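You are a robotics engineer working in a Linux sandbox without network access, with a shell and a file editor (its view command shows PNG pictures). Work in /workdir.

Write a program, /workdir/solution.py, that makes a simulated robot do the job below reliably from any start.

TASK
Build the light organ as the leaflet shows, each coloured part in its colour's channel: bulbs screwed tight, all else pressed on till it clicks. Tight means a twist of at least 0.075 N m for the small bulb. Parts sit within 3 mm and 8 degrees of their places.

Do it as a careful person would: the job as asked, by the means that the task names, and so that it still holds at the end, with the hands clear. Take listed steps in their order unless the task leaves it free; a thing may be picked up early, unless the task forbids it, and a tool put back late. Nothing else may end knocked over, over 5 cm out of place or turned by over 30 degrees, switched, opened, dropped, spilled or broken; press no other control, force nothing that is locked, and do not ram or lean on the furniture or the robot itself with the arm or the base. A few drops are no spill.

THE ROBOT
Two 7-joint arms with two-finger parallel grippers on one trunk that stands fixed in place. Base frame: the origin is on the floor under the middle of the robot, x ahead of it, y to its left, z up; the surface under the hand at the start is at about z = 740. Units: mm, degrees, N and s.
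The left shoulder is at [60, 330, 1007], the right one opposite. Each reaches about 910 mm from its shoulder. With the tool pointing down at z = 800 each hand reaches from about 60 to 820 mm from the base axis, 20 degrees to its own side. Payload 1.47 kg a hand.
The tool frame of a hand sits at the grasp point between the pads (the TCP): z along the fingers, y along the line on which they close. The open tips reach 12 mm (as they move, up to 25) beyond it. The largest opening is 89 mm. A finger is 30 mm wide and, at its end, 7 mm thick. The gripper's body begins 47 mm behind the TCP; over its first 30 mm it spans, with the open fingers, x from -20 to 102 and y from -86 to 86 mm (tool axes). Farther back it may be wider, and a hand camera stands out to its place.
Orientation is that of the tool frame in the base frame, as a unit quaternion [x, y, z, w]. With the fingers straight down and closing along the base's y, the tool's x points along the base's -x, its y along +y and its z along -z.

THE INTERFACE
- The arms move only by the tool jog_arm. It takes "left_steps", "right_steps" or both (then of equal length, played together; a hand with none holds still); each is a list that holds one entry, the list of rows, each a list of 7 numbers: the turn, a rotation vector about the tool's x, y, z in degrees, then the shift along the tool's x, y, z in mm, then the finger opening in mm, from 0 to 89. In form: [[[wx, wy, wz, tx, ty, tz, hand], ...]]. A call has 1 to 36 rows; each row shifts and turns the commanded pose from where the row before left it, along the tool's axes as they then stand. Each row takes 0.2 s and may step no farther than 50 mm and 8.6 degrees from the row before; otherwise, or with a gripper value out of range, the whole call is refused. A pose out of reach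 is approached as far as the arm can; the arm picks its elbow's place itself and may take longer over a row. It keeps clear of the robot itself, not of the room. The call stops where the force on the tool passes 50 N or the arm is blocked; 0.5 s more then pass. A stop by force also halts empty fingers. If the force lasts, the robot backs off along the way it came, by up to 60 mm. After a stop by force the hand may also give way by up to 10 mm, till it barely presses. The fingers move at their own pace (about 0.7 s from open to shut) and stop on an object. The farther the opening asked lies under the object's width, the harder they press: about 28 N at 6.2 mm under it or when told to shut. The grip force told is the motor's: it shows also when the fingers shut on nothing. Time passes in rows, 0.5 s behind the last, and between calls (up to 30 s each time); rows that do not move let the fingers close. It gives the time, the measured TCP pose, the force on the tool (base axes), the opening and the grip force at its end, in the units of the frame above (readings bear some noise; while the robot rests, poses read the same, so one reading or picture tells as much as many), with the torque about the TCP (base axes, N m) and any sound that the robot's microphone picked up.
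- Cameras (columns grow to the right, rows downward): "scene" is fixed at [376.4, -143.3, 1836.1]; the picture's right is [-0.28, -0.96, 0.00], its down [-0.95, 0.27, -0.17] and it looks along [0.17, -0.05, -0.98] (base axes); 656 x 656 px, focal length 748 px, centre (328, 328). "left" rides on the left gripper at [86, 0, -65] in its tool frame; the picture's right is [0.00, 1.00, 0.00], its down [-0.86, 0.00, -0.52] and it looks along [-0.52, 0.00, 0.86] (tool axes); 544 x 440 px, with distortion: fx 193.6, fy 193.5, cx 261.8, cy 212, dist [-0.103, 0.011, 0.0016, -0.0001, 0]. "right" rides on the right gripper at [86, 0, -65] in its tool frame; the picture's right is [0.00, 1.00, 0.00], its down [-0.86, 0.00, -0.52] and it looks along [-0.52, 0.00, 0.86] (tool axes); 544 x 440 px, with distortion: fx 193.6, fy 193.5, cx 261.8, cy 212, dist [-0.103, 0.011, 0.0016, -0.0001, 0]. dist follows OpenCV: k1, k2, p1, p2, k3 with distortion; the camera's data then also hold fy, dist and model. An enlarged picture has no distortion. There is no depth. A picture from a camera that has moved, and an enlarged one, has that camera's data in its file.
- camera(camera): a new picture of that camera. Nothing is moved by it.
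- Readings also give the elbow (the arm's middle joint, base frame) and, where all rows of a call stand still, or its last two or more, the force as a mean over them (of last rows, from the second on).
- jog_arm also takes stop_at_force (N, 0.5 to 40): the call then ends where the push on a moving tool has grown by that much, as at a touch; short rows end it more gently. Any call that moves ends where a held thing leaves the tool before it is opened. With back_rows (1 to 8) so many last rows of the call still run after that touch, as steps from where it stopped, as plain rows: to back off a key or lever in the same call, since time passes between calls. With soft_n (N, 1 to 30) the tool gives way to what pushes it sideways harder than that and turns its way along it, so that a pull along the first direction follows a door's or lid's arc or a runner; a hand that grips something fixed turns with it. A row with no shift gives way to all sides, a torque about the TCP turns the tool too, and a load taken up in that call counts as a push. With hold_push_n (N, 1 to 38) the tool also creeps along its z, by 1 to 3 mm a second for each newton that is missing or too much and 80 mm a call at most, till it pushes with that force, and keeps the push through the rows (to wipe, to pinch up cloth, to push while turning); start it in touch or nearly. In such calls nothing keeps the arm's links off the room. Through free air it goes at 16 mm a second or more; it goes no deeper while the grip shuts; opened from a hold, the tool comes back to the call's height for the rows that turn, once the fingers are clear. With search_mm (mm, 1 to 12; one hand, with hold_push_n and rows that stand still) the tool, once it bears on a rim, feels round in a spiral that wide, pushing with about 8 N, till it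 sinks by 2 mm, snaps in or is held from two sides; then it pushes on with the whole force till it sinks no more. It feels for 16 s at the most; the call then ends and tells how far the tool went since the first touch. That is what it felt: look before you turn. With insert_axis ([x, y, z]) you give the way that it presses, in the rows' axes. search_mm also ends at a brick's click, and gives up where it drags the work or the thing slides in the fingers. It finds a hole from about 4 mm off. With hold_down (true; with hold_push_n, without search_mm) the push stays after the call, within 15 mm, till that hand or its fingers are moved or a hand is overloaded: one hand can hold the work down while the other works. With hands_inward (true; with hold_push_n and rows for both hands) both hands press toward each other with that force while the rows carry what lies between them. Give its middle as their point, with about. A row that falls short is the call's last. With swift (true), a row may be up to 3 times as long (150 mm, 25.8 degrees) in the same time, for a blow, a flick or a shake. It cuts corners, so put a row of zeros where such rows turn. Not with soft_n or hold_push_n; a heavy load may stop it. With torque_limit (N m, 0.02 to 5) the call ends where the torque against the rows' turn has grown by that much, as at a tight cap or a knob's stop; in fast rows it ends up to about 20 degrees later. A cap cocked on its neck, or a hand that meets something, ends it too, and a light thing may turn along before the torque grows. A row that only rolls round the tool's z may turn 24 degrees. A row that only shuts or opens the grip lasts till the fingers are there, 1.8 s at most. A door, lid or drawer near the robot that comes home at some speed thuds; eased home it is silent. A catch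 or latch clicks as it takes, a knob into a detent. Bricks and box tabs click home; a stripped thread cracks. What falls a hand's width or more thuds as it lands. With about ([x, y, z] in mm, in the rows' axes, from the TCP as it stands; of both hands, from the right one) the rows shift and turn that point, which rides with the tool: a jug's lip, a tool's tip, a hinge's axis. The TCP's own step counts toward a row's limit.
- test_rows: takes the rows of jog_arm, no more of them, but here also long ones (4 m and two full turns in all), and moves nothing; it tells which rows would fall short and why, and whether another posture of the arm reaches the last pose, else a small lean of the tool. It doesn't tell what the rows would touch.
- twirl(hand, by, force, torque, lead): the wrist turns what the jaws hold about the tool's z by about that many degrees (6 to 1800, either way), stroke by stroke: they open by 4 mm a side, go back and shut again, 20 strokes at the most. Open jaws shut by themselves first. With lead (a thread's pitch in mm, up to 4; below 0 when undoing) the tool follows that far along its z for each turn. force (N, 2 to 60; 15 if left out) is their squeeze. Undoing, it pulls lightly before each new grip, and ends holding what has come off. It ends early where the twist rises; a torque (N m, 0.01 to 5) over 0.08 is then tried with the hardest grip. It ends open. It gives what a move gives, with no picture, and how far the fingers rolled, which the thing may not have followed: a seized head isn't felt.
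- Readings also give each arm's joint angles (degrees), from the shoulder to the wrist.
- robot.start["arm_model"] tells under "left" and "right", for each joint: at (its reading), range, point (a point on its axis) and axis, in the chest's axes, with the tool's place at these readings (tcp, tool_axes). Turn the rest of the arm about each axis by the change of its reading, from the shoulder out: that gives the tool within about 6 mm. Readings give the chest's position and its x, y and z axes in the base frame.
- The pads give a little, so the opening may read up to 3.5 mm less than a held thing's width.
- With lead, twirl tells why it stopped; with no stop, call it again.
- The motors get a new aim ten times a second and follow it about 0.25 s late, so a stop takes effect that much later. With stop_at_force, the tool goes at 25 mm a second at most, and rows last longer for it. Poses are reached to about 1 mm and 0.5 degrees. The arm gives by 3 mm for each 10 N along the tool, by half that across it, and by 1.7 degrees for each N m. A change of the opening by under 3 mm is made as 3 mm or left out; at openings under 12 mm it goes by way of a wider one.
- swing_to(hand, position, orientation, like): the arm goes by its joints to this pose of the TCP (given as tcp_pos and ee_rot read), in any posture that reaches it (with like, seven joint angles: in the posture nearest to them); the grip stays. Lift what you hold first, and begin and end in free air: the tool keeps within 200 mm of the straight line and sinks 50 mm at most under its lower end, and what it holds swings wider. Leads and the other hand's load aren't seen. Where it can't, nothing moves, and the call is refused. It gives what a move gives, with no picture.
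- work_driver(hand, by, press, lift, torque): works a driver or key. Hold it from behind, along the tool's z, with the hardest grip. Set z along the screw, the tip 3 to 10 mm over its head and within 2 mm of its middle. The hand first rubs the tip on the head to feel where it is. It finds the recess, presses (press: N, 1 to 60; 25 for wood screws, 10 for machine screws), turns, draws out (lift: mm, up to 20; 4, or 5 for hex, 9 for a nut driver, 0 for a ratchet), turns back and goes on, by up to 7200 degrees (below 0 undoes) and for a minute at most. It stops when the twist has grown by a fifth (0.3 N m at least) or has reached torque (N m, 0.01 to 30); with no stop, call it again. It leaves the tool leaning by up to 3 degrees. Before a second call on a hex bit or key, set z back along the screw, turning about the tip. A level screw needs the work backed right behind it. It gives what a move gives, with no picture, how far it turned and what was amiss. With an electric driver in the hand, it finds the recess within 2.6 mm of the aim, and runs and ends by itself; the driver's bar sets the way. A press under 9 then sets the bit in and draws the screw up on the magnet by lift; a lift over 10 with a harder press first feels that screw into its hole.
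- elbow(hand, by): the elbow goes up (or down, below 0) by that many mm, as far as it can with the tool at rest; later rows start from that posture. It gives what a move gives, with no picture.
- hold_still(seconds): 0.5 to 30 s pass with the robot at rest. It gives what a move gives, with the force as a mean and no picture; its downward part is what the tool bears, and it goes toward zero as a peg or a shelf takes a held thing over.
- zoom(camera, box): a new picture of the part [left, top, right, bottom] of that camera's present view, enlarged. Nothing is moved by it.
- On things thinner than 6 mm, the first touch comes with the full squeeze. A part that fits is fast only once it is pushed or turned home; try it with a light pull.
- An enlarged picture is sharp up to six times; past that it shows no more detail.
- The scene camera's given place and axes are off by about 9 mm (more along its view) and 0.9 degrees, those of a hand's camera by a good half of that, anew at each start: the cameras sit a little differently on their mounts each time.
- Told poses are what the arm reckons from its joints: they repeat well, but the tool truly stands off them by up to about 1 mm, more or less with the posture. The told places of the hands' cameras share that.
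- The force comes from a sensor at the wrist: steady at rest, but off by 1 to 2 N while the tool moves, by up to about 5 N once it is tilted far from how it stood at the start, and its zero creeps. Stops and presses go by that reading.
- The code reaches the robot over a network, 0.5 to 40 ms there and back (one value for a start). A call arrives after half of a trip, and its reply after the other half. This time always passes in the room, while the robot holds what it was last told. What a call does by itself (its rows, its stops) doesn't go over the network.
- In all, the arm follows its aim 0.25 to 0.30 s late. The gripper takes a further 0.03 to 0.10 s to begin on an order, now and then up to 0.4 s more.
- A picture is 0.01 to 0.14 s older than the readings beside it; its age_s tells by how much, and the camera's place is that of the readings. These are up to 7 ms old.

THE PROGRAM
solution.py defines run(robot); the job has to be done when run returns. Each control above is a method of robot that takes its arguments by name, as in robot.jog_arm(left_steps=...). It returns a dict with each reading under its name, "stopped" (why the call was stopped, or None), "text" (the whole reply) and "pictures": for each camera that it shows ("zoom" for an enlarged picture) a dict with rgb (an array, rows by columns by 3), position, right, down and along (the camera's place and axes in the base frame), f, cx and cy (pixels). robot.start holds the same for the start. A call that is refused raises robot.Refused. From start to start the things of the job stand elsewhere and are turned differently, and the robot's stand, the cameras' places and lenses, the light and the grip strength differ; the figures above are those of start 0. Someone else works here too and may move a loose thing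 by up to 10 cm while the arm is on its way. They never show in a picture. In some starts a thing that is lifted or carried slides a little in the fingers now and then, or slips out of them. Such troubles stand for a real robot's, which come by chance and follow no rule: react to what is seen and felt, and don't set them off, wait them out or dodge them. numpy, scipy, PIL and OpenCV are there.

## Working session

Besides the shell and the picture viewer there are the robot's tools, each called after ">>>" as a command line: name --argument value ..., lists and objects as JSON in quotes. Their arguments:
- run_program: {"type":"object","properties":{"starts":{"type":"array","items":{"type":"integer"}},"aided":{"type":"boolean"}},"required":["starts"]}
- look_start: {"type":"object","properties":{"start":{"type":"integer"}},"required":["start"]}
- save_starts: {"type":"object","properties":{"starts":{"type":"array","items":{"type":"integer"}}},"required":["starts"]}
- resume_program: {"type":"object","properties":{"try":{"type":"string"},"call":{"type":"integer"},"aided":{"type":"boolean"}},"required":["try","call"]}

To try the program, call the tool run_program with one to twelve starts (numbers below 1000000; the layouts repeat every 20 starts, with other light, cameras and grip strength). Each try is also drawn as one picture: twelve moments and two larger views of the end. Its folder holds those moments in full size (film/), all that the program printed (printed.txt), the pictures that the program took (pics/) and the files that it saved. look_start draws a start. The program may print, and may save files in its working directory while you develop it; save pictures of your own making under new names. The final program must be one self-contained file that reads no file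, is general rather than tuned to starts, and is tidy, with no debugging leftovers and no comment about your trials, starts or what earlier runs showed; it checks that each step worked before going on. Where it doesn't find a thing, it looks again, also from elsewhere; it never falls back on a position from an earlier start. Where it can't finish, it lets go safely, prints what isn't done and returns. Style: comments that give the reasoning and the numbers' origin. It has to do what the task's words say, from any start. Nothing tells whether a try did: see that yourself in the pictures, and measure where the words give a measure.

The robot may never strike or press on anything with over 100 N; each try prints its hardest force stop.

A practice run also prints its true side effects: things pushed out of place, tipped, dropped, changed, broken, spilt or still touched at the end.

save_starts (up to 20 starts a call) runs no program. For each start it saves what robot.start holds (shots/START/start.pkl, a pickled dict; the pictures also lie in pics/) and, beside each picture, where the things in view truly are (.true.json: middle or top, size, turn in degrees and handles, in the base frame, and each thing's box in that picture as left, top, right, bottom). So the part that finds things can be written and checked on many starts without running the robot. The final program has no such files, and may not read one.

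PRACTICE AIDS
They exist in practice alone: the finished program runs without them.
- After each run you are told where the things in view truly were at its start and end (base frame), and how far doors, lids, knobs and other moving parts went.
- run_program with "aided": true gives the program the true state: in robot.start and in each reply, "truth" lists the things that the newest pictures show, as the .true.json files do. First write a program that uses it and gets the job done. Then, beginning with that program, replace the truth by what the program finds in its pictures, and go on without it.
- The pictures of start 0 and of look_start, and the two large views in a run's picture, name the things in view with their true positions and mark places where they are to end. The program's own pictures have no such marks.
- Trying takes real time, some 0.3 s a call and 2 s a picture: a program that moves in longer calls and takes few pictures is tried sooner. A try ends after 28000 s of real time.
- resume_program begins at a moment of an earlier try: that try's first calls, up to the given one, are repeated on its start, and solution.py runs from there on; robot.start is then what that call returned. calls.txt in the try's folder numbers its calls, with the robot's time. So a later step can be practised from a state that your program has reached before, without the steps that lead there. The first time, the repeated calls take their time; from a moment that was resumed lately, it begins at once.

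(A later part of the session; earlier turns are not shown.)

```bash
cd /workdir && ls -la . src exp tmp runs && cat build.py && cat src/10_geometry.py && cat src/20_arms.py
```

```text
.:
total 68
drwxr-xr-x  9 agent agent  4096 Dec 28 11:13 .
drwxr-xr-x 22 root  root   4096 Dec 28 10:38 ..
-rw-r--r--  1 agent agent   278 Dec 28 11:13 build.py
drwxr-xr-x  2 agent agent  4096 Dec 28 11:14 exp
drwxr-xr-x  2 agent agent  4096 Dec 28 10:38 pics
drwxr-xr-x 21 agent agent  4096 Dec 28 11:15 runs
drwxr-xr-x 22 agent agent  4096 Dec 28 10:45 shots
-rw-r--r--  1 agent agent 27243 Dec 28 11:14 solution.py
drwxr-xr-x  2 agent agent  4096 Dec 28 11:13 src
drwxr-xr-x  3 agent agent  4096 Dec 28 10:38 start0
drwxr-xr-x  2 agent agent  4096 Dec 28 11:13 tmp

exp:
total 12
drwxr-xr-x 2 agent agent 4096 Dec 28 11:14 .
drwxr-xr-x 9 agent agent 4096 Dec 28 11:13 ..
-rw-r--r-- 1 agent agent 2767 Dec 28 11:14 collect.py

runs:
total 84
drwxr-xr-x 21 agent agent 4096 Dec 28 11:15 .
drwxr-xr-x  9 agent agent 4096 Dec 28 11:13 ..
drwxr-xr-x  4 agent agent 4096 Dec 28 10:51 002_start0
drwxr-xr-x  4 agent agent 4096 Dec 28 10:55 003_start0
drwxr-xr-x  4 agent agent 4096 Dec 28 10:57 004_start2
drwxr-xr-x  4 agent agent 4096 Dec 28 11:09 005_start2
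drwxr-xr-x  4 agent agent 4096 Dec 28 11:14 006_start0
drwxr-xr-x  4 agent agent 4096 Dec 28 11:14 006_start14
drwxr-xr-x  4 agent agent 4096 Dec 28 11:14 006_start3
drwxr-xr-x  4 agent agent 4096 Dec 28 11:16 007_start0
drwxr-xr-x  4 agent agent 4096 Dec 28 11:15 007_start1
drwxr-xr-x  4 agent agent 4096 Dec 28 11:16 007_start12
drwxr-xr-x  4 agent agent 4096 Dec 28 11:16 007_start13
drwxr-xr-x  4 agent agent 4096 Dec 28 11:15 007_start18
drwxr-xr-x  4 agent agent 4096 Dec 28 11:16 007_start2
drwxr-xr-x  4 agent agent 4096 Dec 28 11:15 007_start3
drwxr-xr-x  4 agent agent 4096 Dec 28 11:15 007_start4
drwxr-xr-x  4 agent agent 4096 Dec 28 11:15 007_start5
drwxr-xr-x  4 agent agent 4096 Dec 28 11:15 007_start6
drwxr-xr-x  4 agent agent 4096 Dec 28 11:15 007_start7
drwxr-xr-x  4 agent agent 4096 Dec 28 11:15 007_start9

src:
total 36
drwxr-xr-x 2 agent agent 4096 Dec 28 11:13 .
drwxr-xr-x 9 agent agent 4096 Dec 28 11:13 ..
-rw-r--r-- 1 agent agent 2623 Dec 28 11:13 10_geometry.py
-rw-r--r-- 1 agent agent 7911 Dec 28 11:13 20_arms.py
-rw-r--r-- 1 agent agent 6289 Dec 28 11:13 30_views.py
-rw-r--r-- 1 agent agent 7652 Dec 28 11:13 40_board.py

tmp:
total 17228
drwxr-xr-x 2 agent agent    4096 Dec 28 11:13 .
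drwxr-xr-x 9 agent agent    4096 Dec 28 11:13 ..
-rw-r--r-- 1 agent agent 1891974 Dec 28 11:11 a.png
-rw-r--r-- 1 agent agent 1707249 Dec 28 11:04 b.png
-rw-r--r-- 1 agent agent    1238 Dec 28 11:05 ba.pkl
-rw-r--r-- 1 agent agent    3338 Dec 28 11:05 ba.py
-rw-r--r-- 1 agent agent 1852754 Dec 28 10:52 c.png
-rw-r--r-- 1 agent agent     704 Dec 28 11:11 col.py
-rw-r--r-- 1 agent agent   24475 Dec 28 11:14 core.py
-rw-r--r-- 1 agent agent    2326 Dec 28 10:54 lib0.py
-rw-r--r-- 1 agent agent    5135 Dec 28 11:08 lib1.py
-rw-r--r-- 1 agent agent 2400792 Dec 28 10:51 m0.png
-rw-r--r-- 1 agent agent 2420495 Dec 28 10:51 m1.png
-rw-r--r-- 1 agent agent 2403287 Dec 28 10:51 m2.png
-rw-r--r-- 1 agent agent 2454754 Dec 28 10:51 m3.png
-rw-r--r-- 1 agent agent 2410191 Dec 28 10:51 m4.png
-rw-r--r-- 1 agent agent     460 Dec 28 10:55 mont.py
-rw-r--r-- 1 agent agent    1430 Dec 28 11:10 prof.py
-rw-r--r-- 1 agent agent     557 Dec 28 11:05 rect.py
-rw-r--r-- 1 agent agent    1794 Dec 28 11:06 sweep.py
-rw-r--r-- 1 agent agent    1002 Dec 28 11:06 sweep2.py
-rw-r--r-- 1 agent agent     910 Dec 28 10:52 tab.py
-rw-r--r-- 1 agent agent    2776 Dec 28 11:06 views.pkl
import sys,glob
src=''.join(open(f).read() for f in sorted(glob.glob('/workdir/src/*.py')))
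open('/workdir/tmp/core.py','w').write(src)
for x in sys.argv[1:]: src+='\n\n'+open(x).read()
open('/workdir/solution.py','w').write(src.rstrip()+'\n')
compile(src,'solution.py','exec')
import cv2
import numpy as np
from scipy.optimize import least_squares
from scipy.spatial.transform import Rotation

# --------------------------------------------------------------------------
# Geometry. A pose is a 4 x 4 matrix; lengths are mm and angles degrees.
# --------------------------------------------------------------------------

EX, EY, EZ = np.eye(3)
TABLE = 740.0  # height of the bench, from the robot's description


def rot(vector):
    return Rotation.from_rotvec(vector, degrees=True).as_matrix()


def rotvec(matrix):
    return Rotation.from_matrix(matrix).as_rotvec(degrees=True)


def pose(place=(0, 0, 0), turn=None):
    out = np.eye(4)
    out[:3, 3] = place
    if turn is not None:
        out[:3, :3] = turn
    return out


def nudge(six):
    """A small pose from a shift and a rotation vector."""
    return pose(six[:3], rot(six[3:6]))


def inv(t):
    return pose(-t[:3, :3].T @ t[:3, 3], t[:3, :3].T)


def apply(t, points):
    return np.asarray(points, float) @ t[:3, :3].T + t[:3, 3]


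def shifted(t, by):
    """The pose moved along the base's axes."""
    return pose(t[:3, 3] + by, t[:3, :3])


def backed(t, by):
    """A tool pose drawn back along its fingers."""
    return shifted(t, -by * t[:3, 2])


def at_height(t, z):
    return shifted(t, (z - t[2, 3]) * EZ)


def unit(v):
    return np.asarray(v, float) / np.linalg.norm(v)


def wrap(angle):
    return (angle + 180.0) % 360.0 - 180.0


def heading(v):
    return np.degrees(np.arctan2(v[1], v[0]))


def level(angle):
    return np.array([np.cos(np.radians(angle)), np.sin(np.radians(angle)), 0.0])


def angle_between(a, b):
    return np.degrees(np.arccos(np.clip(unit(a) @ unit(b), -1, 1)))


def turn_onto(a, b):
    """The shortest rotation that takes direction a to direction b."""
    axis = np.cross(a, b)
    if np.linalg.norm(axis) < 1e-9:
        return np.eye(3)
    return rot(unit(axis) * angle_between(a, b))


def tool_turn(yaw, pitch=0.0, roll=0.0):
    """Fingers down with the camera towards yaw; pitch lifts the camera's side."""
    return rot(yaw * EZ) @ np.diag([1.0, -1.0, -1.0]) @ rot(roll * EX) @ rot(pitch * EY)


def yaw_and_lean(turn):
    """Splits a tool's orientation into a yaw and the lean that follows it."""
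    lean = turn_onto(-EZ, turn[:, 2])
    return heading(lean.T @ turn[:, 0]), rotvec(lean)


def box_corners(size, centre=(0, 0, 0)):
    signs = np.array([[x, y, z] for x in (-1, 1) for y in (-1, 1) for z in (-1, 1)])
    return signs * np.asarray(size) / 2 + centre


class Setback(Exception):
    """A step did not work; the caller looks again and tries anew."""


# --------------------------------------------------------------------------
# The arms
# --------------------------------------------------------------------------

CAMERA_AT = np.array([86.0, 0.0, -65.0])  # hand camera in the tool frame
CAMERA_ALONG = unit([-0.5175, 0.0, 0.8557])
FINGER_HALF = 15.0  # half the width of a finger
WIDE = 89.0
ROW_MM, ROW_DEG, MAX_ROWS = 45.0, 8.3, 36  # just inside the limits of jog_arm


def tip_reach(gap):
    """How far the tips stand beyond the TCP; felt on the bench at each opening."""
    return float(np.interp(gap, [0, 15, 30, 50, 70, 89], [24.3, 25.0, 24.8, 22.6, 18.7, 12.3]))


class Arm:
    """One arm: its kinematics, its readings and the pose it was last told."""

    def __init__(self, robot, name):
        self.robot, self.name = robot, name
        model = robot.start["arm_model"][name]
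        chest = np.array(robot.start["chest position"])
        self.zero = np.array(model["at"])
        self.range = np.array(model["range"])
        self.points = np.array(model["point"]) + chest
        self.axes = np.array([unit(a) for a in model["axis"]])
        self.tool = pose(model["tcp"] + chest, rot(rotvec(np.array(model["tool_axes"]).T)))
        self.shoulder = self.points[0]
        self.hand = -1 if name == "left" else 1  # the left arm is the mirror image
        self.read(robot.start)
        self.told, self.opening = self.pose, min(WIDE, self.gap)

    def read(self, reply):
        key = self.name + "_"
        self.pose = pose(reply[key + "tcp_pos"], Rotation.from_quat(reply[key + "ee_rot"]).as_matrix())
        self.gap = reply[key + "finger_gap"]
        self.squeeze = reply[key + "grip_force"]
        self.force = np.array(reply[key + "wrist_force"])
        self.torque = np.array(reply[key + "ft_torque"])
        self.joints = np.array(reply[key + "joint angles"])
        return reply

    def forward(self, joints):
        """The tool's pose, and a point on each joint's axis with that axis."""
        turns = rot(self.axes * (joints - self.zero)[:, None])
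        t, points, axes = np.eye(4), [], []
        for point, axis, turn in zip(self.points, self.axes, turns):
            points.append(apply(t, point))
            axes.append(t[:3, :3] @ axis)
            t = t @ pose(point - turn @ point, turn)
        return t @ self.tool, np.array(points), np.array(axes)

    def azimuth(self, t):
        return heading(backed(t, 250)[:3, 3] - self.shoulder)  # the wrist is 250 mm back

    def roll(self, t):
        """Yaw of the hand against the arm's plane; the last joint follows it."""
        return wrap(yaw_and_lean(t[:3, :3])[0] - self.azimuth(t))

    def posture(self, t):
        """Joint angles for this pose with the elbow up, or None where there are none."""
        if np.linalg.norm(backed(t, 247)[:3, 3] - self.shoulder) > 730:
            return None
        q = np.array([self.hand * self.azimuth(t), 10, 0, 100, 0, 70, -self.hand * self.roll(t)])
        free = [0, 1, 3, 4, 5, 6]
        low, high = self.range[:, 0] + 5, self.range[:, 1] - 5
        low[3] = 38  # the elbow is straight at 23 degrees; stay clear of that
        for _ in range(30):
            tool, points, axes = self.forward(q)
            error = np.r_[(t[:3, 3] - tool[:3, 3]) / 300, np.radians(rotvec(t[:3, :3] @ tool[:3, :3].T))]
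            if np.linalg.norm(error) < 3e-3:
                return q
            jac = np.vstack([np.cross(axes, tool[:3, 3] - points).T / 300, axes.T])[:, free]
            step = np.degrees(jac.T @ np.linalg.solve(jac @ jac.T + 2e-4 * np.eye(6), error))
            q[free] += step * min(1.0, 25 / abs(step).max())
            q = np.clip(q, low, high)
        return None

    def line(self, start, end, mm=ROW_MM, deg=ROW_DEG, roll=None):
        """Poses along a straight line. Given the wrist's present roll, the hand
        yaws the way round that keeps the last joint inside its range."""
        yaw0, lean0 = yaw_and_lean(start[:3, :3])
        yaw1, lean1 = yaw_and_lean(end[:3, :3])
        swing = wrap(yaw1 - yaw0)
        if roll is not None:
            wanted = self.roll(end) - roll + wrap(self.azimuth(end) - self.azimuth(start))
            swing = wanted + wrap(swing - wanted)
        way = end[:3, 3] - start[:3, 3]
        turn = np.hypot(swing, 1.2 * np.linalg.norm(lean1 - lean0))
        n = max(1, int(np.ceil(max(np.linalg.norm(way) / mm, turn / deg))))
        while True:
            poses = [pose(start[:3, 3] + s * way, rot(lean0 + s * (lean1 - lean0)) @ tool_turn(yaw0 + s * swing))
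                     for s in np.arange(n + 1) / n]
            if all(np.linalg.norm(rotvec(a[:3, :3].T @ b[:3, :3])) <= ROW_DEG + 0.2
                   for a, b in zip(poses, poses[1:])):
                return poses[1:]
            n += 1

    def route(self, *stops):
        """Poses through several stops, minding the range of the last joint."""
        guess = -self.hand * self.joints[6]
        roll = guess + wrap(self.roll(self.told) - guess)
        poses = [self.told]
        for stop in stops:
            if np.allclose(stop[:3, :3], poses[-1][:3, :3], atol=0.05) and \
                    np.linalg.norm(stop[:2, 3] - poses[-1][:2, 3]) < 60:
                poses += self.line(poses[-1], stop)
            else:
                poses += self.line(poses[-1], stop, roll=roll)
                roll = self.roll(stop)
        return poses[1:]

    def rows(self, poses):
        rows, last = [], self.told
        for t in poses:
            step = inv(last) @ t
            rows.append([*map(float, rotvec(step[:3, :3])), *map(float, step[:3, 3]), float(self.opening)])
            last = t
        return rows

    def jog(self, poses, **options):
        """Plays the poses as rows and returns the reply of the last call."""
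        for i in range(0, len(poses), MAX_ROWS):
            chunk = poses[i:i + MAX_ROWS]
            reply = self.read(self.robot.jog_arm(**{self.name + "_steps": [self.rows(chunk)]}, **options))
            self.told = chunk[-1]
            if reply["stopped"] or "hold_push_n" in options:
                self.told = self.pose  # the robot's own aim is now where the tool is
                break
        return reply

    def move(self, *stops, opening=None, settle=0):
        """Moves through free air."""
        if opening is not None:
            self.opening = float(np.clip(opening, 0, WIDE))
        reply = self.jog(self.route(*stops) + [stops[-1]] * settle)
        off = inv(stops[-1]) @ self.pose
        if reply["stopped"] or np.linalg.norm(off[:3, 3]) > 5 or np.linalg.norm(rotvec(off[:3, :3])) > 3:
            self.told = self.pose
            raise Setback(f"the {self.name} arm fell short: {reply['stopped']}")

    def feel(self, end, force, mm=5.0):
        """Moves till the tool is pushed with that force; tells whether it was."""
        return bool(self.jog(self.line(self.told, end, mm), stop_at_force=force)["stopped"])

    def fingers(self, opening):
        self.opening = float(np.clip(opening, 0, WIDE))
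        return self.jog([self.told] * 3)

    def swing(self, t):
        """Goes by the joints, which also brings the elbow back up."""
        like = self.posture(t)
        if like is None:
            raise Setback(f"the {self.name} arm has no posture for that pose")
        try:
            reply = self.read(self.robot.swing_to(
                hand=self.name, position=t[:3, 3].tolist(), like=like.tolist(),
                orientation=Rotation.from_matrix(t[:3, :3]).as_quat().tolist()))
        except self.robot.Refused as why:
            raise Setback(f"the {self.name} arm cannot swing there: {why}") from why
        self.told = self.pose if reply["stopped"] else t


def viewing_pose(target, turn, distance):
    """The tool pose whose camera has the target straight ahead at that distance."""
    return pose(target - turn @ (CAMERA_AT + distance * CAMERA_ALONG), turn)
```

```bash
cd /workdir && cat src/30_views.py && cat src/40_board.py && cat exp/collect.py && cat tmp/mont.py
```

```text
# --------------------------------------------------------------------------
# Pictures
# --------------------------------------------------------------------------

BENCH_RGB = np.array([78.0, 105.0, 126.0])  # the bench's blue, the white balance of every picture


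def camera_frame(picture):
    axes = np.column_stack([picture["right"], picture["down"], picture["along"]])
    return pose(picture["position"], rot(rotvec(axes)))


def bench_colour(rgb):
    """Median colour of the pixels of the bench's hue, or None if there are few."""
    hsv = cv2.cvtColor(rgb[::3, ::3].copy(), cv2.COLOR_RGB2HSV_FULL).astype(float)
    bench = (abs(hsv[..., 0] * 360 / 256 - 204) < 12) & (abs(hsv[..., 1] - 100) < 45) & (hsv[..., 2] > 45)
    return np.median(rgb[::3, ::3][bench], axis=0) if bench.mean() > 0.15 else None


class View:
    """An enlarged picture (these have no distortion) and the place of its camera."""

    def __init__(self, picture, camera, tool=None):
        self.camera, self.tool = camera, tool
        self.told = camera_frame(picture)
        self.f, self.middle = picture["f"], np.array([picture["cx"], picture["cy"]]) - 0.5
        self.size = np.array(picture["rgb"].shape[1::-1])
        bench = bench_colour(picture["rgb"])
        gain = camera.gain if bench is None else BENCH_RGB / bench
        self.rgb = picture["rgb"].astype(np.float32) * gain.astype(np.float32)

    @property
    def frame(self):
        return self.told @ self.camera.error

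    def project(self, points, frame=None):
        frame = self.frame if frame is None else frame
        v = (points - frame[:3, 3]) @ frame[:3, :3]
        return self.middle + self.f * v[..., :2] / np.maximum(v[..., 2:], 1.0)

    def on_plane(self, pixels, z):
        """Where the pixels' rays meet the level plane at that height."""
        frame, flat = self.frame, (np.asarray(pixels, float) - self.middle) / self.f
        rays = np.concatenate([flat, np.ones_like(flat[..., :1])], -1) @ frame[:3, :3].T
        return frame[:3, 3] + rays * (z - frame[2, 3]) / rays[..., 2:]

    def mm_per_pixel(self, points):
        return np.linalg.norm(points - self.frame[:3, 3], axis=-1) / self.f

    def shows(self, pixels, margin=1):
        return ((pixels >= margin) & (pixels <= self.size - 1 - margin)).all(-1)


def sample(image, pixels):
    pixels = pixels.astype(np.float32)
    return cv2.remap(image, pixels[..., 0], pixels[..., 1], cv2.INTER_LINEAR, borderMode=cv2.BORDER_REPLICATE)


class Camera:
    """The scene camera, or the camera on an arm, with the error of its told place."""

    def __init__(self, robot, name, arm=None):
        self.robot, self.name, self.arm = robot, name, arm
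        picture = robot.start["pictures"][name]
        self.lens = {key: picture[key] for key in ("f", "cx", "cy")}
        self.dist = np.array(picture.get("dist", np.zeros(5)), float)
        self.size = np.array(picture["rgb"].shape[1::-1])
        self.mount = camera_frame(picture) if arm is None else inv(arm.pose) @ camera_frame(picture)
        self.error = np.eye(4)
        bench = bench_colour(picture["rgb"])
        self.gain = np.ones(3) if bench is None else BENCH_RGB / bench

    def pixels(self, points):
        """Where the points fall in the plain, distorted picture."""
        frame = (self.mount if self.arm is None else self.arm.pose @ self.mount) @ self.error
        v = apply(inv(frame), points)
        flat = np.clip(v[:, :2] / np.maximum(v[:, 2:], 1.0), -1.6, 1.6)
        r2 = (flat ** 2).sum(1, keepdims=True)
        return [self.lens["cx"], self.lens["cy"]] + self.lens["f"] * flat * (1 + r2 * (self.dist[0] + r2 * self.dist[1]))

    def look(self, centre, radius):
        """An enlarged picture of the ball of that radius round the centre."""
        spokes = np.vstack([np.eye(3), -np.eye(3), box_corners([2 / np.sqrt(3)] * 3)])
        pixels = self.pixels(np.asarray(centre) + radius * spokes)
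        half = np.maximum((pixels.max(0) - pixels.min(0)).max() / 2, self.size[0] / 12)  # sharp up to six times
        half = np.minimum(half, self.size / 2)
        middle = np.clip((pixels.max(0) + pixels.min(0)) / 2, half, self.size - half)
        return self.zoom([*(middle - half), *(middle + half)])

    def zoom(self, box):
        reply = self.robot.zoom(camera=self.name, box=[float(b) for b in box])
        picture = reply["pictures"]["zoom"]
        # The camera's place is told with more digits than the tool's.
        tool = None if self.arm is None else camera_frame(picture) @ inv(self.mount)
        return View(picture, self, tool)


class Grid:
    """A level raster over the bench: rows run along x and columns along y."""

    def __init__(self, low, high, step):
        self.low, self.step = np.array(low, float), step
        self.shape = tuple(np.ceil((np.array(high) - self.low) / step).astype(int))

    def points(self, z):
        i, j = np.indices(self.shape)
        return np.stack([self.low[0] + i * self.step, self.low[1] + j * self.step, np.full(self.shape, z)], -1)

    def cells(self, points):
        """(column, row) of points, as OpenCV takes them."""
        return ((np.asarray(points)[..., :2] - self.low) / self.step)[..., ::-1]

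    def place(self, cell):
        return self.low + np.asarray(cell, float)[..., ::-1] * self.step

    def fill(self, image, points, value):
        hull = cv2.convexHull(np.round(self.cells(points)).astype(np.int32))
        cv2.fillConvexPoly(image, hull, value)
        return image

    def mosaic(self, views, z):
        """The views laid flat on the plane at z, and which view each cell is from (-1: none)."""
        points = self.points(z)
        rgb = np.zeros(self.shape + (3,), np.float32) + BENCH_RGB.astype(np.float32)
        best, source = np.zeros(self.shape), np.full(self.shape, -1)
        for k, view in enumerate(views):
            pixels = view.project(points)
            inside = np.minimum(pixels, view.size - 1 - pixels).min(-1)
            better = inside > best
            blur = max(0.3, 0.4 * self.step / view.mm_per_pixel(points[better].mean(0))) if better.any() else 1
            rgb[better] = sample(cv2.GaussianBlur(view.rgb, (0, 0), blur), pixels)[better]
            best[better], source[better] = inside[better], k
        return rgb, source


# --------------------------------------------------------------------------
# The light organ's base. Its frame lies in the middle of the board's top,
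# with x from the red to the blue channel and y towards the lamp sockets.
# All of its measures are taken from enlarged pictures.
# --------------------------------------------------------------------------

COLOURS = ("red", "yellow", "blue")
PITCH = 72.0  # from channel to channel
BOARD_TOP = 22.0  # over the bench
BOARD_SIZE = (224.0, 164.0)
LINE_X, LINE_Y, LINE_WIDTH = 32.84, 74.9, 2.4  # the printed outline of a channel
BAND_Y, BAND_WIDTH = -72.9, 7.4  # the broad band with the channel's name


def outline_marks():
    """Points on the printed outlines: place, normal, width of the line, channel."""
    marks = []
    for k in range(3):
        x = (k - 1) * PITCH
        marks += [(x + side * LINE_X, y, 0, 1, 0, 0, LINE_WIDTH, k) for side in (-1, 1) for y in range(-64, 70, 4)]
        marks += [(x + u, LINE_Y, 0, 0, 1, 0, LINE_WIDTH, k) for u in range(-28, 29, 3)]
        marks += [(x + side * u, BAND_Y, 0, 0, 1, 0, BAND_WIDTH, k) for side in (-1, 1) for u in (19, 22, 25, 28)]
    marks = np.array(marks, float)
    return marks[:, :3], marks[:, 3:6], marks[:, 6], marks[:, 7].astype(int)


MARKS, MARK_NORMALS, MARK_WIDTHS, MARK_CHANNELS = outline_marks()


def inks(rgb):
    """How red, yellow and blue each pixel is; glare adds white and leaves these alone."""
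    r, g, b = np.moveaxis(rgb, -1, 0)
    return np.stack([r - 1.5 * g + 0.5 * b, np.minimum(r, g) - b, b - 1.5 * g + 0.5 * r], -1)


def board_pose(x):
    return pose(x[:3], rot(x[3] * EZ))


def spot_board(views, low, high):
    """Rough pose of the base, by matching its three outlines at every turn."""
    grid = Grid(np.array(low) - 140, np.array(high) + 140, 2.5)
    ink = np.clip(inks(grid.mosaic(views, TABLE + BOARD_TOP)[0]), 0, 60)
    ink = np.clip(ink - cv2.medianBlur(ink, 5), 0, None)  # thin lines only, not the coloured parts
    ink = cv2.GaussianBlur(ink, (0, 0), 1.0)
    stamp_grid, best = Grid((-140, -140), (141, 141), grid.step), (0.0, None)
    for yaw in range(0, 360, 3):
        stamp = np.zeros(stamp_grid.shape + (3,), np.float32)
        column, row = np.round(stamp_grid.cells(MARKS @ rot(yaw * EZ).T)).astype(int).T
        stamp[row, column, MARK_CHANNELS] = 1.0 / len(MARKS)
        _, score, _, corner = cv2.minMaxLoc(cv2.matchTemplate(ink, stamp, cv2.TM_CCORR))
        if score > best[0]:
            best = (score, board_pose([*(grid.place(corner) + 140), TABLE + BOARD_TOP, yaw]))
    return best[1]


def trace_outlines(view, board, reach, frame=None):
    """Finds each mark's line within reach of where it is expected. Gives the
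    marks that were found, their pixels, and the lines' normals in mm per pixel."""
    step = max(0.2, reach / 25)
    across = np.arange(-reach - 6, reach + 6.01, step)
    pixels = view.project(apply(board, MARKS[:, None] + across[:, None] * MARK_NORMALS[:, None]), frame)
    profile = sample(inks(view.rgb), pixels)[np.arange(len(MARKS)), :, MARK_CHANNELS]
    slope = np.gradient(cv2.GaussianBlur(profile, (0, 1), 0.5 / step), axis=1) / step
    found, offsets = [], []
    for i in np.flatnonzero(view.shows(pixels[:, abs(across) < 5]).all(1)):
        half = int(round(MARK_WIDTHS[i] / 2 / step))
        rise, fall = np.roll(slope[i], half), -np.roll(slope[i], -half)
        score = np.sqrt(np.clip(rise, 0, None) * np.clip(fall, 0, None)) * (abs(across) <= reach)
        j = score.argmax()
        if score[j] > 7 and score[j - 1] > 0 and score[j + 1] > 0:
            found.append(i)
            offsets.append(across[j] + step * peak_offset(*score[j - 1:j + 2]))
    found = np.array(found, int)
    points = MARKS[found] + np.array(offsets)[:, None] * MARK_NORMALS[found]
    pixels = view.project(apply(board, points), frame)
    along = view.project(apply(board, points + np.cross(MARK_NORMALS[found], EZ)), frame) - pixels
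    normals = along[:, ::-1] * [1, -1] / np.linalg.norm(along, axis=1, keepdims=True)
    return found, pixels, normals * view.mm_per_pixel(apply(board, points))[:, None]


def peak_offset(before, at, after):
    """The top of the parabola through three samples, counted from the middle one."""
    return 0.5 * (before - after) / np.minimum(before - 2 * at + after, -1e-9)


def outline_errors(view, board, trace, frame=None):
    found, pixels, normals = trace
    return ((view.project(apply(board, MARKS[found]), frame) - pixels) * normals).sum(1)


def robust(errors, scale):
    """Errors reshaped so that least squares gives far-off ones little weight."""
    return np.sign(errors) * np.sqrt(np.log1p((errors / scale) ** 2))


def fit_board(view, board, reaches=(6.0, 2.5, 1.2)):
    """The base's pose from one view, and the share of its marks that agree with it."""
    x = np.r_[board[:3, 3], heading(board[:3, 0])]
    height, share = x[2], 0.0
    for reach in reaches:
        trace = trace_outlines(view, board_pose(x), reach)
        if len(trace[0]) < 25:
            return board, 0.0
        x = least_squares(lambda x: np.r_[robust(outline_errors(view, board_pose(x), trace), reach / 6),
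                                          (x[2] - height) / 1.0], x).x
        in_view = view.shows(view.project(apply(board_pose(x), MARKS)), 10).sum()
        share = (abs(outline_errors(view, board_pose(x), trace)) < 0.4).sum() / max(in_view, 40)
    return board_pose(x), share


def fit_camera(view, board, reaches=(8.0, 3.0, 1.2)):
    """The error of the camera's place that makes one view agree with the base's pose."""
    spread = np.array([6, 6, 9, 0.6, 0.6, 0.6])  # as told for the scene camera
    x = np.r_[view.camera.error[:3, 3], rotvec(view.camera.error[:3, :3])]
    for reach in reaches:
        trace = trace_outlines(view, board, reach, view.told @ nudge(x))
        x = least_squares(lambda x: np.r_[robust(outline_errors(view, board, trace, view.told @ nudge(x)), reach / 8),
                                          x / spread], x).x
    return nudge(x), trace


def calibrate(views, boards):
    """Finds the errors of the hand cameras' places and the base's true pose from
    views of the base from all sides. boards holds the base as each view shows it.

    Every view may also be off by the arm's own reckoning (up to 1 mm), so each
    gets a small pose of its own in the fit."""
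    cameras = list({view.camera.name: view.camera for view in views}.values())
    traces = [trace_outlines(view, board, 2.5) for view, board in zip(views, boards)]
    owner = [cameras.index(view.camera) for view in views]
    first = 4 + 6 * len(cameras)
    spread = np.r_[[1e3, 1e3, 1.5, 1e3], np.tile([4, 4, 4, 0.5, 0.5, 0.5], len(cameras)),
                   np.tile([0.35, 0.35, 0.35, 0.06, 0.06, 0.06], len(views))]
    prior = np.zeros(len(spread))
    prior[:4] = *boards[0][:2, 3], TABLE + BOARD_TOP, heading(boards[0][:3, 0])

    def frame(x, k):
        return views[k].told @ nudge(x[4 + 6 * owner[k]:]) @ nudge(x[first + 6 * k:])

    def errors(x, scale):
        return np.concatenate([robust(outline_errors(view, board_pose(x), trace, frame(x, k)), scale)
                               for k, (view, trace) in enumerate(zip(views, traces))] + [(x - prior) / spread])

    x = prior
    for scale in (5.0, 0.6, 0.2):
        x = least_squares(errors, x, args=(scale,), x_scale=np.minimum(spread, 2), max_nfev=15).x
        if scale < 1:
            traces = [trace_outlines(view, board_pose(x), 1.2, frame(x, k)) for k, view in enumerate(views)]
    for k, camera in enumerate(cameras):
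        camera.error = nudge(x[4 + 6 * k:])
    return board_pose(x)


import pickle,time
class Rec:
    def __init__(s,robot): s.r=robot; s.start=robot.start; s.Refused=robot.Refused; s.pics=[]; s.tag=''
    def __getattr__(s,n):
        def f(**k):
            r=getattr(s.r,n)(**k)
            if n=='zoom': s.pics.append((s.tag,k['camera'],r['pictures']['zoom']))
            return r
        return f
def run(robot):
    import sys; sys.stdout=open('log.txt','w',1)
    robot=Rec(robot)
    L,R=Arm(robot,'left'),Arm(robot,'right')
    sc,cl,cr=Camera(robot,'scene'),Camera(robot,'left',L),Camera(robot,'right',R)
    R.swing(pose([120,-660,960],tool_turn(-80))); L.swing(pose([230,620,960],tool_turn(60)))
    robot.tag='tile'; tiles=[]
    for i in range(3):
        for j in range(3): tiles.append(sc.zoom([i*212,j*212,i*212+232,j*212+232]))
    t=time.process_time(); b=spot_board(tiles,(280,-600),(760,50)); print('spot',b[:3,3],heading(b[:3,0]),time.process_time()-t)
    robot.tag='sboard'; v=sc.look(b[:3,3],150); b,sh=fit_board(v,b); print('scene fit',b[:3,3],heading(b[:3,0]),sh)
    views=[];boards=[]
    robot.tag='cal'
    az=heading(b[:3,3]-R.shoulder)
    for roll,pitch,d in ((-150,12,300),(-75,0,260),(0,25,340),(75,0,260),(150,12,300)):
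        for back in (0,10,20,30):
            t=viewing_pose(b[:3,3],rot(-back*level(az+90))@tool_turn(az+roll,pitch),d)
            if R.posture(t) is not None: break
        R.swing(t); v=cr.look(b[:3,3],130)
        if not views: b=spot_board([v],b[:2,3]-50,b[:2,3]+50)
        bb,sh=fit_board(v,b,(14,6,2.5,1.2)); print('R',back,bb[:3,3].round(1),round(heading(bb[:3,0]),2),round(sh,2),R.joints)
        views.append(v);boards.append(bb)
    R.swing(pose([120,-660,960],tool_turn(-80)))
    az=heading(b[:3,3]-L.shoulder)
    for roll,pitch,d in ((-150,31,330),(-60,31,300),(0,31,400),(60,31,300),(150,31,330)):
        for back in (0,10,20,30,40,50):
            t=viewing_pose(b[:3,3],rot(-back*level(az+90))@tool_turn(az+roll,pitch),d)
            if L.posture(t) is not None: break
        try: L.swing(t)
        except Setback as e: print(e); continue
        v=cl.look(b[:3,3],130)
        bb,sh=fit_board(v,b,(14,6,2.5,1.2)); print('L',back,bb[:3,3].round(1),round(heading(bb[:3,0]),2),round(sh,2),L.joints)
        views.append(v);boards.append(bb)
    t=time.process_time(); b=calibrate(views,boards); print('cal',b[:3,3].round(2),heading(b[:3,0]),time.process_time()-t)
    for c in (cl,cr): print(c.name,c.error[:3,3].round(2),rotvec(c.error[:3,:3]).round(2))
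    robot.tag='fingers'
    L.swing(pose([400,250,900],tool_turn(-140))); R.swing(pose([330,-700,900],tool_turn(-90)))
    for a,c in ((L,cl),(R,cr)):
        for g in (60,0):
            a.fingers(g); c.zoom([172,200,352,346])
    pickle.dump((robot.pics,b,cl.error,cr.error),open('pics.pkl','wb'))

import sys
from PIL import Image
# usage: mont.py out cols scale files...
o=sys.argv[1];c=int(sys.argv[2]);sc=float(sys.argv[3]);fs=sys.argv[4:]
ims=[Image.open(f).convert('RGB') for f in fs]
ims=[i.resize((int(i.width*sc),int(i.height*sc)),Image.LANCZOS) if sc!=1 else i for i in ims]
w=max(i.width for i in ims);h=max(i.height for i in ims)
im=Image.new('RGB',(w*c,h*((len(ims)+c-1)//c)))
for k,i in enumerate(ims): im.paste(i,((k%c)*w,(k//c)*h))
im.save(o)
```

View /workdir/start0/pics/000_scene.png

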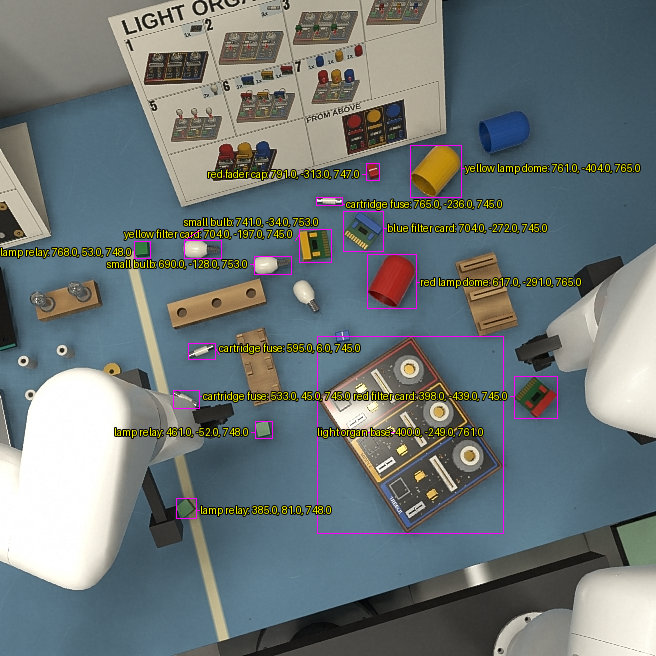

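```bash
cd /workdir && ls runs/005_start2 runs/005_start2/pics runs/004_start2/pics runs/003_start0/pics runs/007_start0 && cat runs/007_start6/log.txt && python3 -c "
import json
d=json.load(open('shots/2/pics/000_scene.true.json'))
print(json.dumps(d)[:3000])"
```

```text
runs/003_start0/pics:
000_left.json
000_left.png
000_right.json
000_right.png
000_scene.json
000_scene.png
029_zoom.json
029_zoom.png
032_zoom.json
032_zoom.png
036_zoom.json
036_zoom.png
038_left.json
038_left.png

runs/004_start2/pics:
000_left.json
000_left.png
000_right.json
000_right.png
000_scene.json
000_scene.png
004_zoom.json
004_zoom.png
006_zoom.json
006_zoom.png
008_zoom.json
008_zoom.png
011_zoom.json
011_zoom.png
013_zoom.json
013_zoom.png
015_zoom.json
015_zoom.png
018_zoom.json
018_zoom.png
020_zoom.json
020_zoom.png
023_zoom.json
023_zoom.png
026_zoom.json
026_zoom.png
031_zoom.json
031_zoom.png
036_zoom.json
036_zoom.png
041_zoom.json
041_zoom.png
046_zoom.json
046_zoom.png
050_zoom.json
050_zoom.png
055_zoom.json
055_zoom.png
060_zoom.json
060_zoom.png
065_zoom.json
065_zoom.png
070_zoom.json
070_zoom.png
074_zoom.json
074_zoom.png
076_zoom.json
076_zoom.png
078_zoom.json
078_zoom.png
081_zoom.json
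081_zoom.png

runs/005_start2:
calls.txt
film
film.png
pics
printed.txt
shots.pkl
solution.py

runs/005_start2/pics:
000_left.json
000_left.png
000_right.json
000_right.png
000_scene.json
000_scene.png
005_zoom.json
005_zoom.png
010_zoom.json
010_zoom.png
015_zoom.json
015_zoom.png
019_zoom.json
019_zoom.png
024_zoom.json
024_zoom.png
029_zoom.json
029_zoom.png
034_zoom.json
034_zoom.png
039_zoom.json
039_zoom.png
044_zoom.json
044_zoom.png
048_zoom.json
048_zoom.png
053_zoom.json
053_zoom.png
058_zoom.json
058_zoom.png
063_zoom.json
063_zoom.png
068_zoom.json
068_zoom.png
073_zoom.json
073_zoom.png
077_zoom.json
077_zoom.png
082_zoom.json
082_zoom.png
090_right.json
090_right.png
091_left.json
091_left.png
094_right.json
094_right.png
095_scene.json
095_scene.png

runs/007_start0:
calls.txt
film
film.png
log.txt
pics
pics.pkl
printed.txt
solution.py
spot [ 570.  -247.5  762. ] 0.0 1.540198088
scene fit [ 570.92094014 -247.19693777  763.26916   ] 0.4140115858761953 0.45964912280701753
R 0 [ 581.4 -249.3  754. ] 0.11 0.99 [  8.8  13.2   1.7  99.4  -6.2  78.2 152.9]
R 0 [ 575.6 -243.9  755.3] -0.02 0.85 [  1.3  15.6   2.5 105.2  -0.9  59.1  70.1]
R 0 [ 573.  -248.9  753.4] 0.07 0.95 [  8.9  -9.5  -0.4 130.2   0.6  34.3  -1.2]
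R 0 [ 574.2 -257.2  756. ] -0.07 0.93 [ 10.8  15.4   3.  105.6  -1.2  58.9 -69.9]
R 0 [ 580.5 -254.7  754.3] 0.01 0.92 [   5.6   14.2    2.1   98.2    5.3   78.  -153.1]
the left arm has no posture for that pose
L 10 [ 575.5 -250.   760.2] -0.15 0.98 [ 36.1  39.    2.8  73.4  37.3  52.6 -91.8]
L 0 [ 574.2 -254.4  760.6] -0.26 0.99 [48.9 31.3 -1.  70.8  0.9 46.8 -0.7]
L 10 [ 578.2 -255.2  761.4] -0.25 0.95 [ 59.   39.1  -0.5  73.1 -38.9  53.4  92.9]
the left arm has no posture for that pose
cal [ 576.8  -250.79  762.43] -0.3261784336108334 1.0674354469999998
left [-0.68 -0.44 -1.95] [-0.11 -0.46  0.13]
right [ 1.03 -2.78 -9.3 ] [-0.14  0.18  0.39]
{"time_s": 0.0, "things": [{"name": "light organ base", "centre": [578.0, -240.0, 761.0], "size": [224.0, 164.0, 42.0], "yaw": -90.0, "tilt": 0, "foot_top_z": [740.0, 782.0], "box": [238, 244, 427, 406]}, {"name": "red filter card", "centre": [759.0, -412.0, 745.0], "size": [44.0, 12.0, 42.0], "yaw": 55.0, "tilt": 84, "foot_top_z": [737.0, 753.0], "box": [375, 158, 409, 191]}, {"name": "cartridge fuse", "centre": [432.0, -156.0, 745.0], "size": [38.0, 10.0, 10.0], "yaw": 101.0, "tilt": 0, "foot_top_z": [740.0, 750.0], "box": [301, 432, 328, 453]}, {"name": "lamp relay", "centre": [773.0, 77.0, 748.0], "size": [19.0, 16.0, 20.0], "yaw": 90.0, "tilt": 90, "foot_top_z": [740.0, 755.0], "box": [67, 272, 87, 292]}, {"name": "red fader cap", "centre": [700.0, -251.0, 747.0], "size": [14.0, 20.0, 15.0], "yaw": 149.0, "tilt": 0, "foot_top_z": [740.0, 755.0], "box": [300, 240, 314, 254]}, {"name": "small bulb", "centre": [354.0, 95.0, 753.0], "size": [26.0, 26.0, 54.0], "yaw": -96.0, "tilt": 90, "foot_top_z": [740.0, 766.0], "box": [138, 559, 180, 584]}, {"name": "red lamp dome", "centre": [492.0, -540.0, 765.0], "size": [50.0, 50.0, 67.0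], "yaw": -72.0, "tilt": 90, "foot_top_z": [740.0, 790.0], "box": [520, 275, 576, 328]}, {"name": "yellow filter card", "centre": [721.0, -515.0, 745.0], "size": [44.0, 12.0, 42.0], "yaw": -155.0, "tilt": 84, "foot_top_z": [737.0, 753.0], "box": [444, 156, 484, 193]}, {"name": "cartridge fuse", "centre": [725.0, -323.0, 745.0], "size": [38.0, 10.0, 10.0], "yaw": -107.0, "tilt": 56, "foot_top_z": [738.0, 752.0], "box": [333, 211, 359, 220]}, {"name": "lamp relay", "centre": [769.0, -205.0, 748.0], "size": [19.0, 16.0, 20.0], "yaw": -141.0, "tilt": 90, "foot_top_z": [740.0, 755.0], "box": [252, 207, 270, 227]}, {"name": "yellow fader cap", "centre": [770.0, -323.0, 747.0], "size": [14.0, 20.0, 15.0], "yaw": -40.0, "tilt": 0, "foot_top_z": [740.0, 755.0], "box": [327, 181, 342, 197]}, {"name": "small bulb", "centre": [696.0, -201.0, 753.0], "size": [26.0, 26.0, 54.0], "yaw": -158.0, "tilt": 90, "foot_top_z": [740.0, 766.0], "box": [259, 244, 291, 275]}, {"name": "yellow lamp dome", "centre": [621.0, -544.0, 765.0], "size": [50.0, 50.0, 67.0], "yaw": -70.0, "tilt": 90, "foot_top_z": [740.0, 790.0], "box": [485, 195, 539, 247]}, {"name": "blue filter card", "centre": [352.0, -353.0, 745.0], "size": [44.0, 12.0, 42.0], "yaw": 179.0, "tilt": 84, "foot_top_z": [737.0, 753.0], "box": [449, 423, 489, 463]}, {"name": "cartridge fuse", "centre": [603.0, -107.0, 745.0], "size": [38.0, 10.0, 10.0], "yaw": 8.0, "tilt": 11, "foot_top_z": [739.0, 751.0], "box": [229, 330, 248, 356]}, {"name": "lamp relay", "centre": [387.0, -117.0, 748.0], "size": [19.0, 16.0, 20.0], "yaw": 24.0, "tilt": 90, "foot_top_z": [740.0, 755.0], "box": [290, 474, 310, 495]}]}
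```

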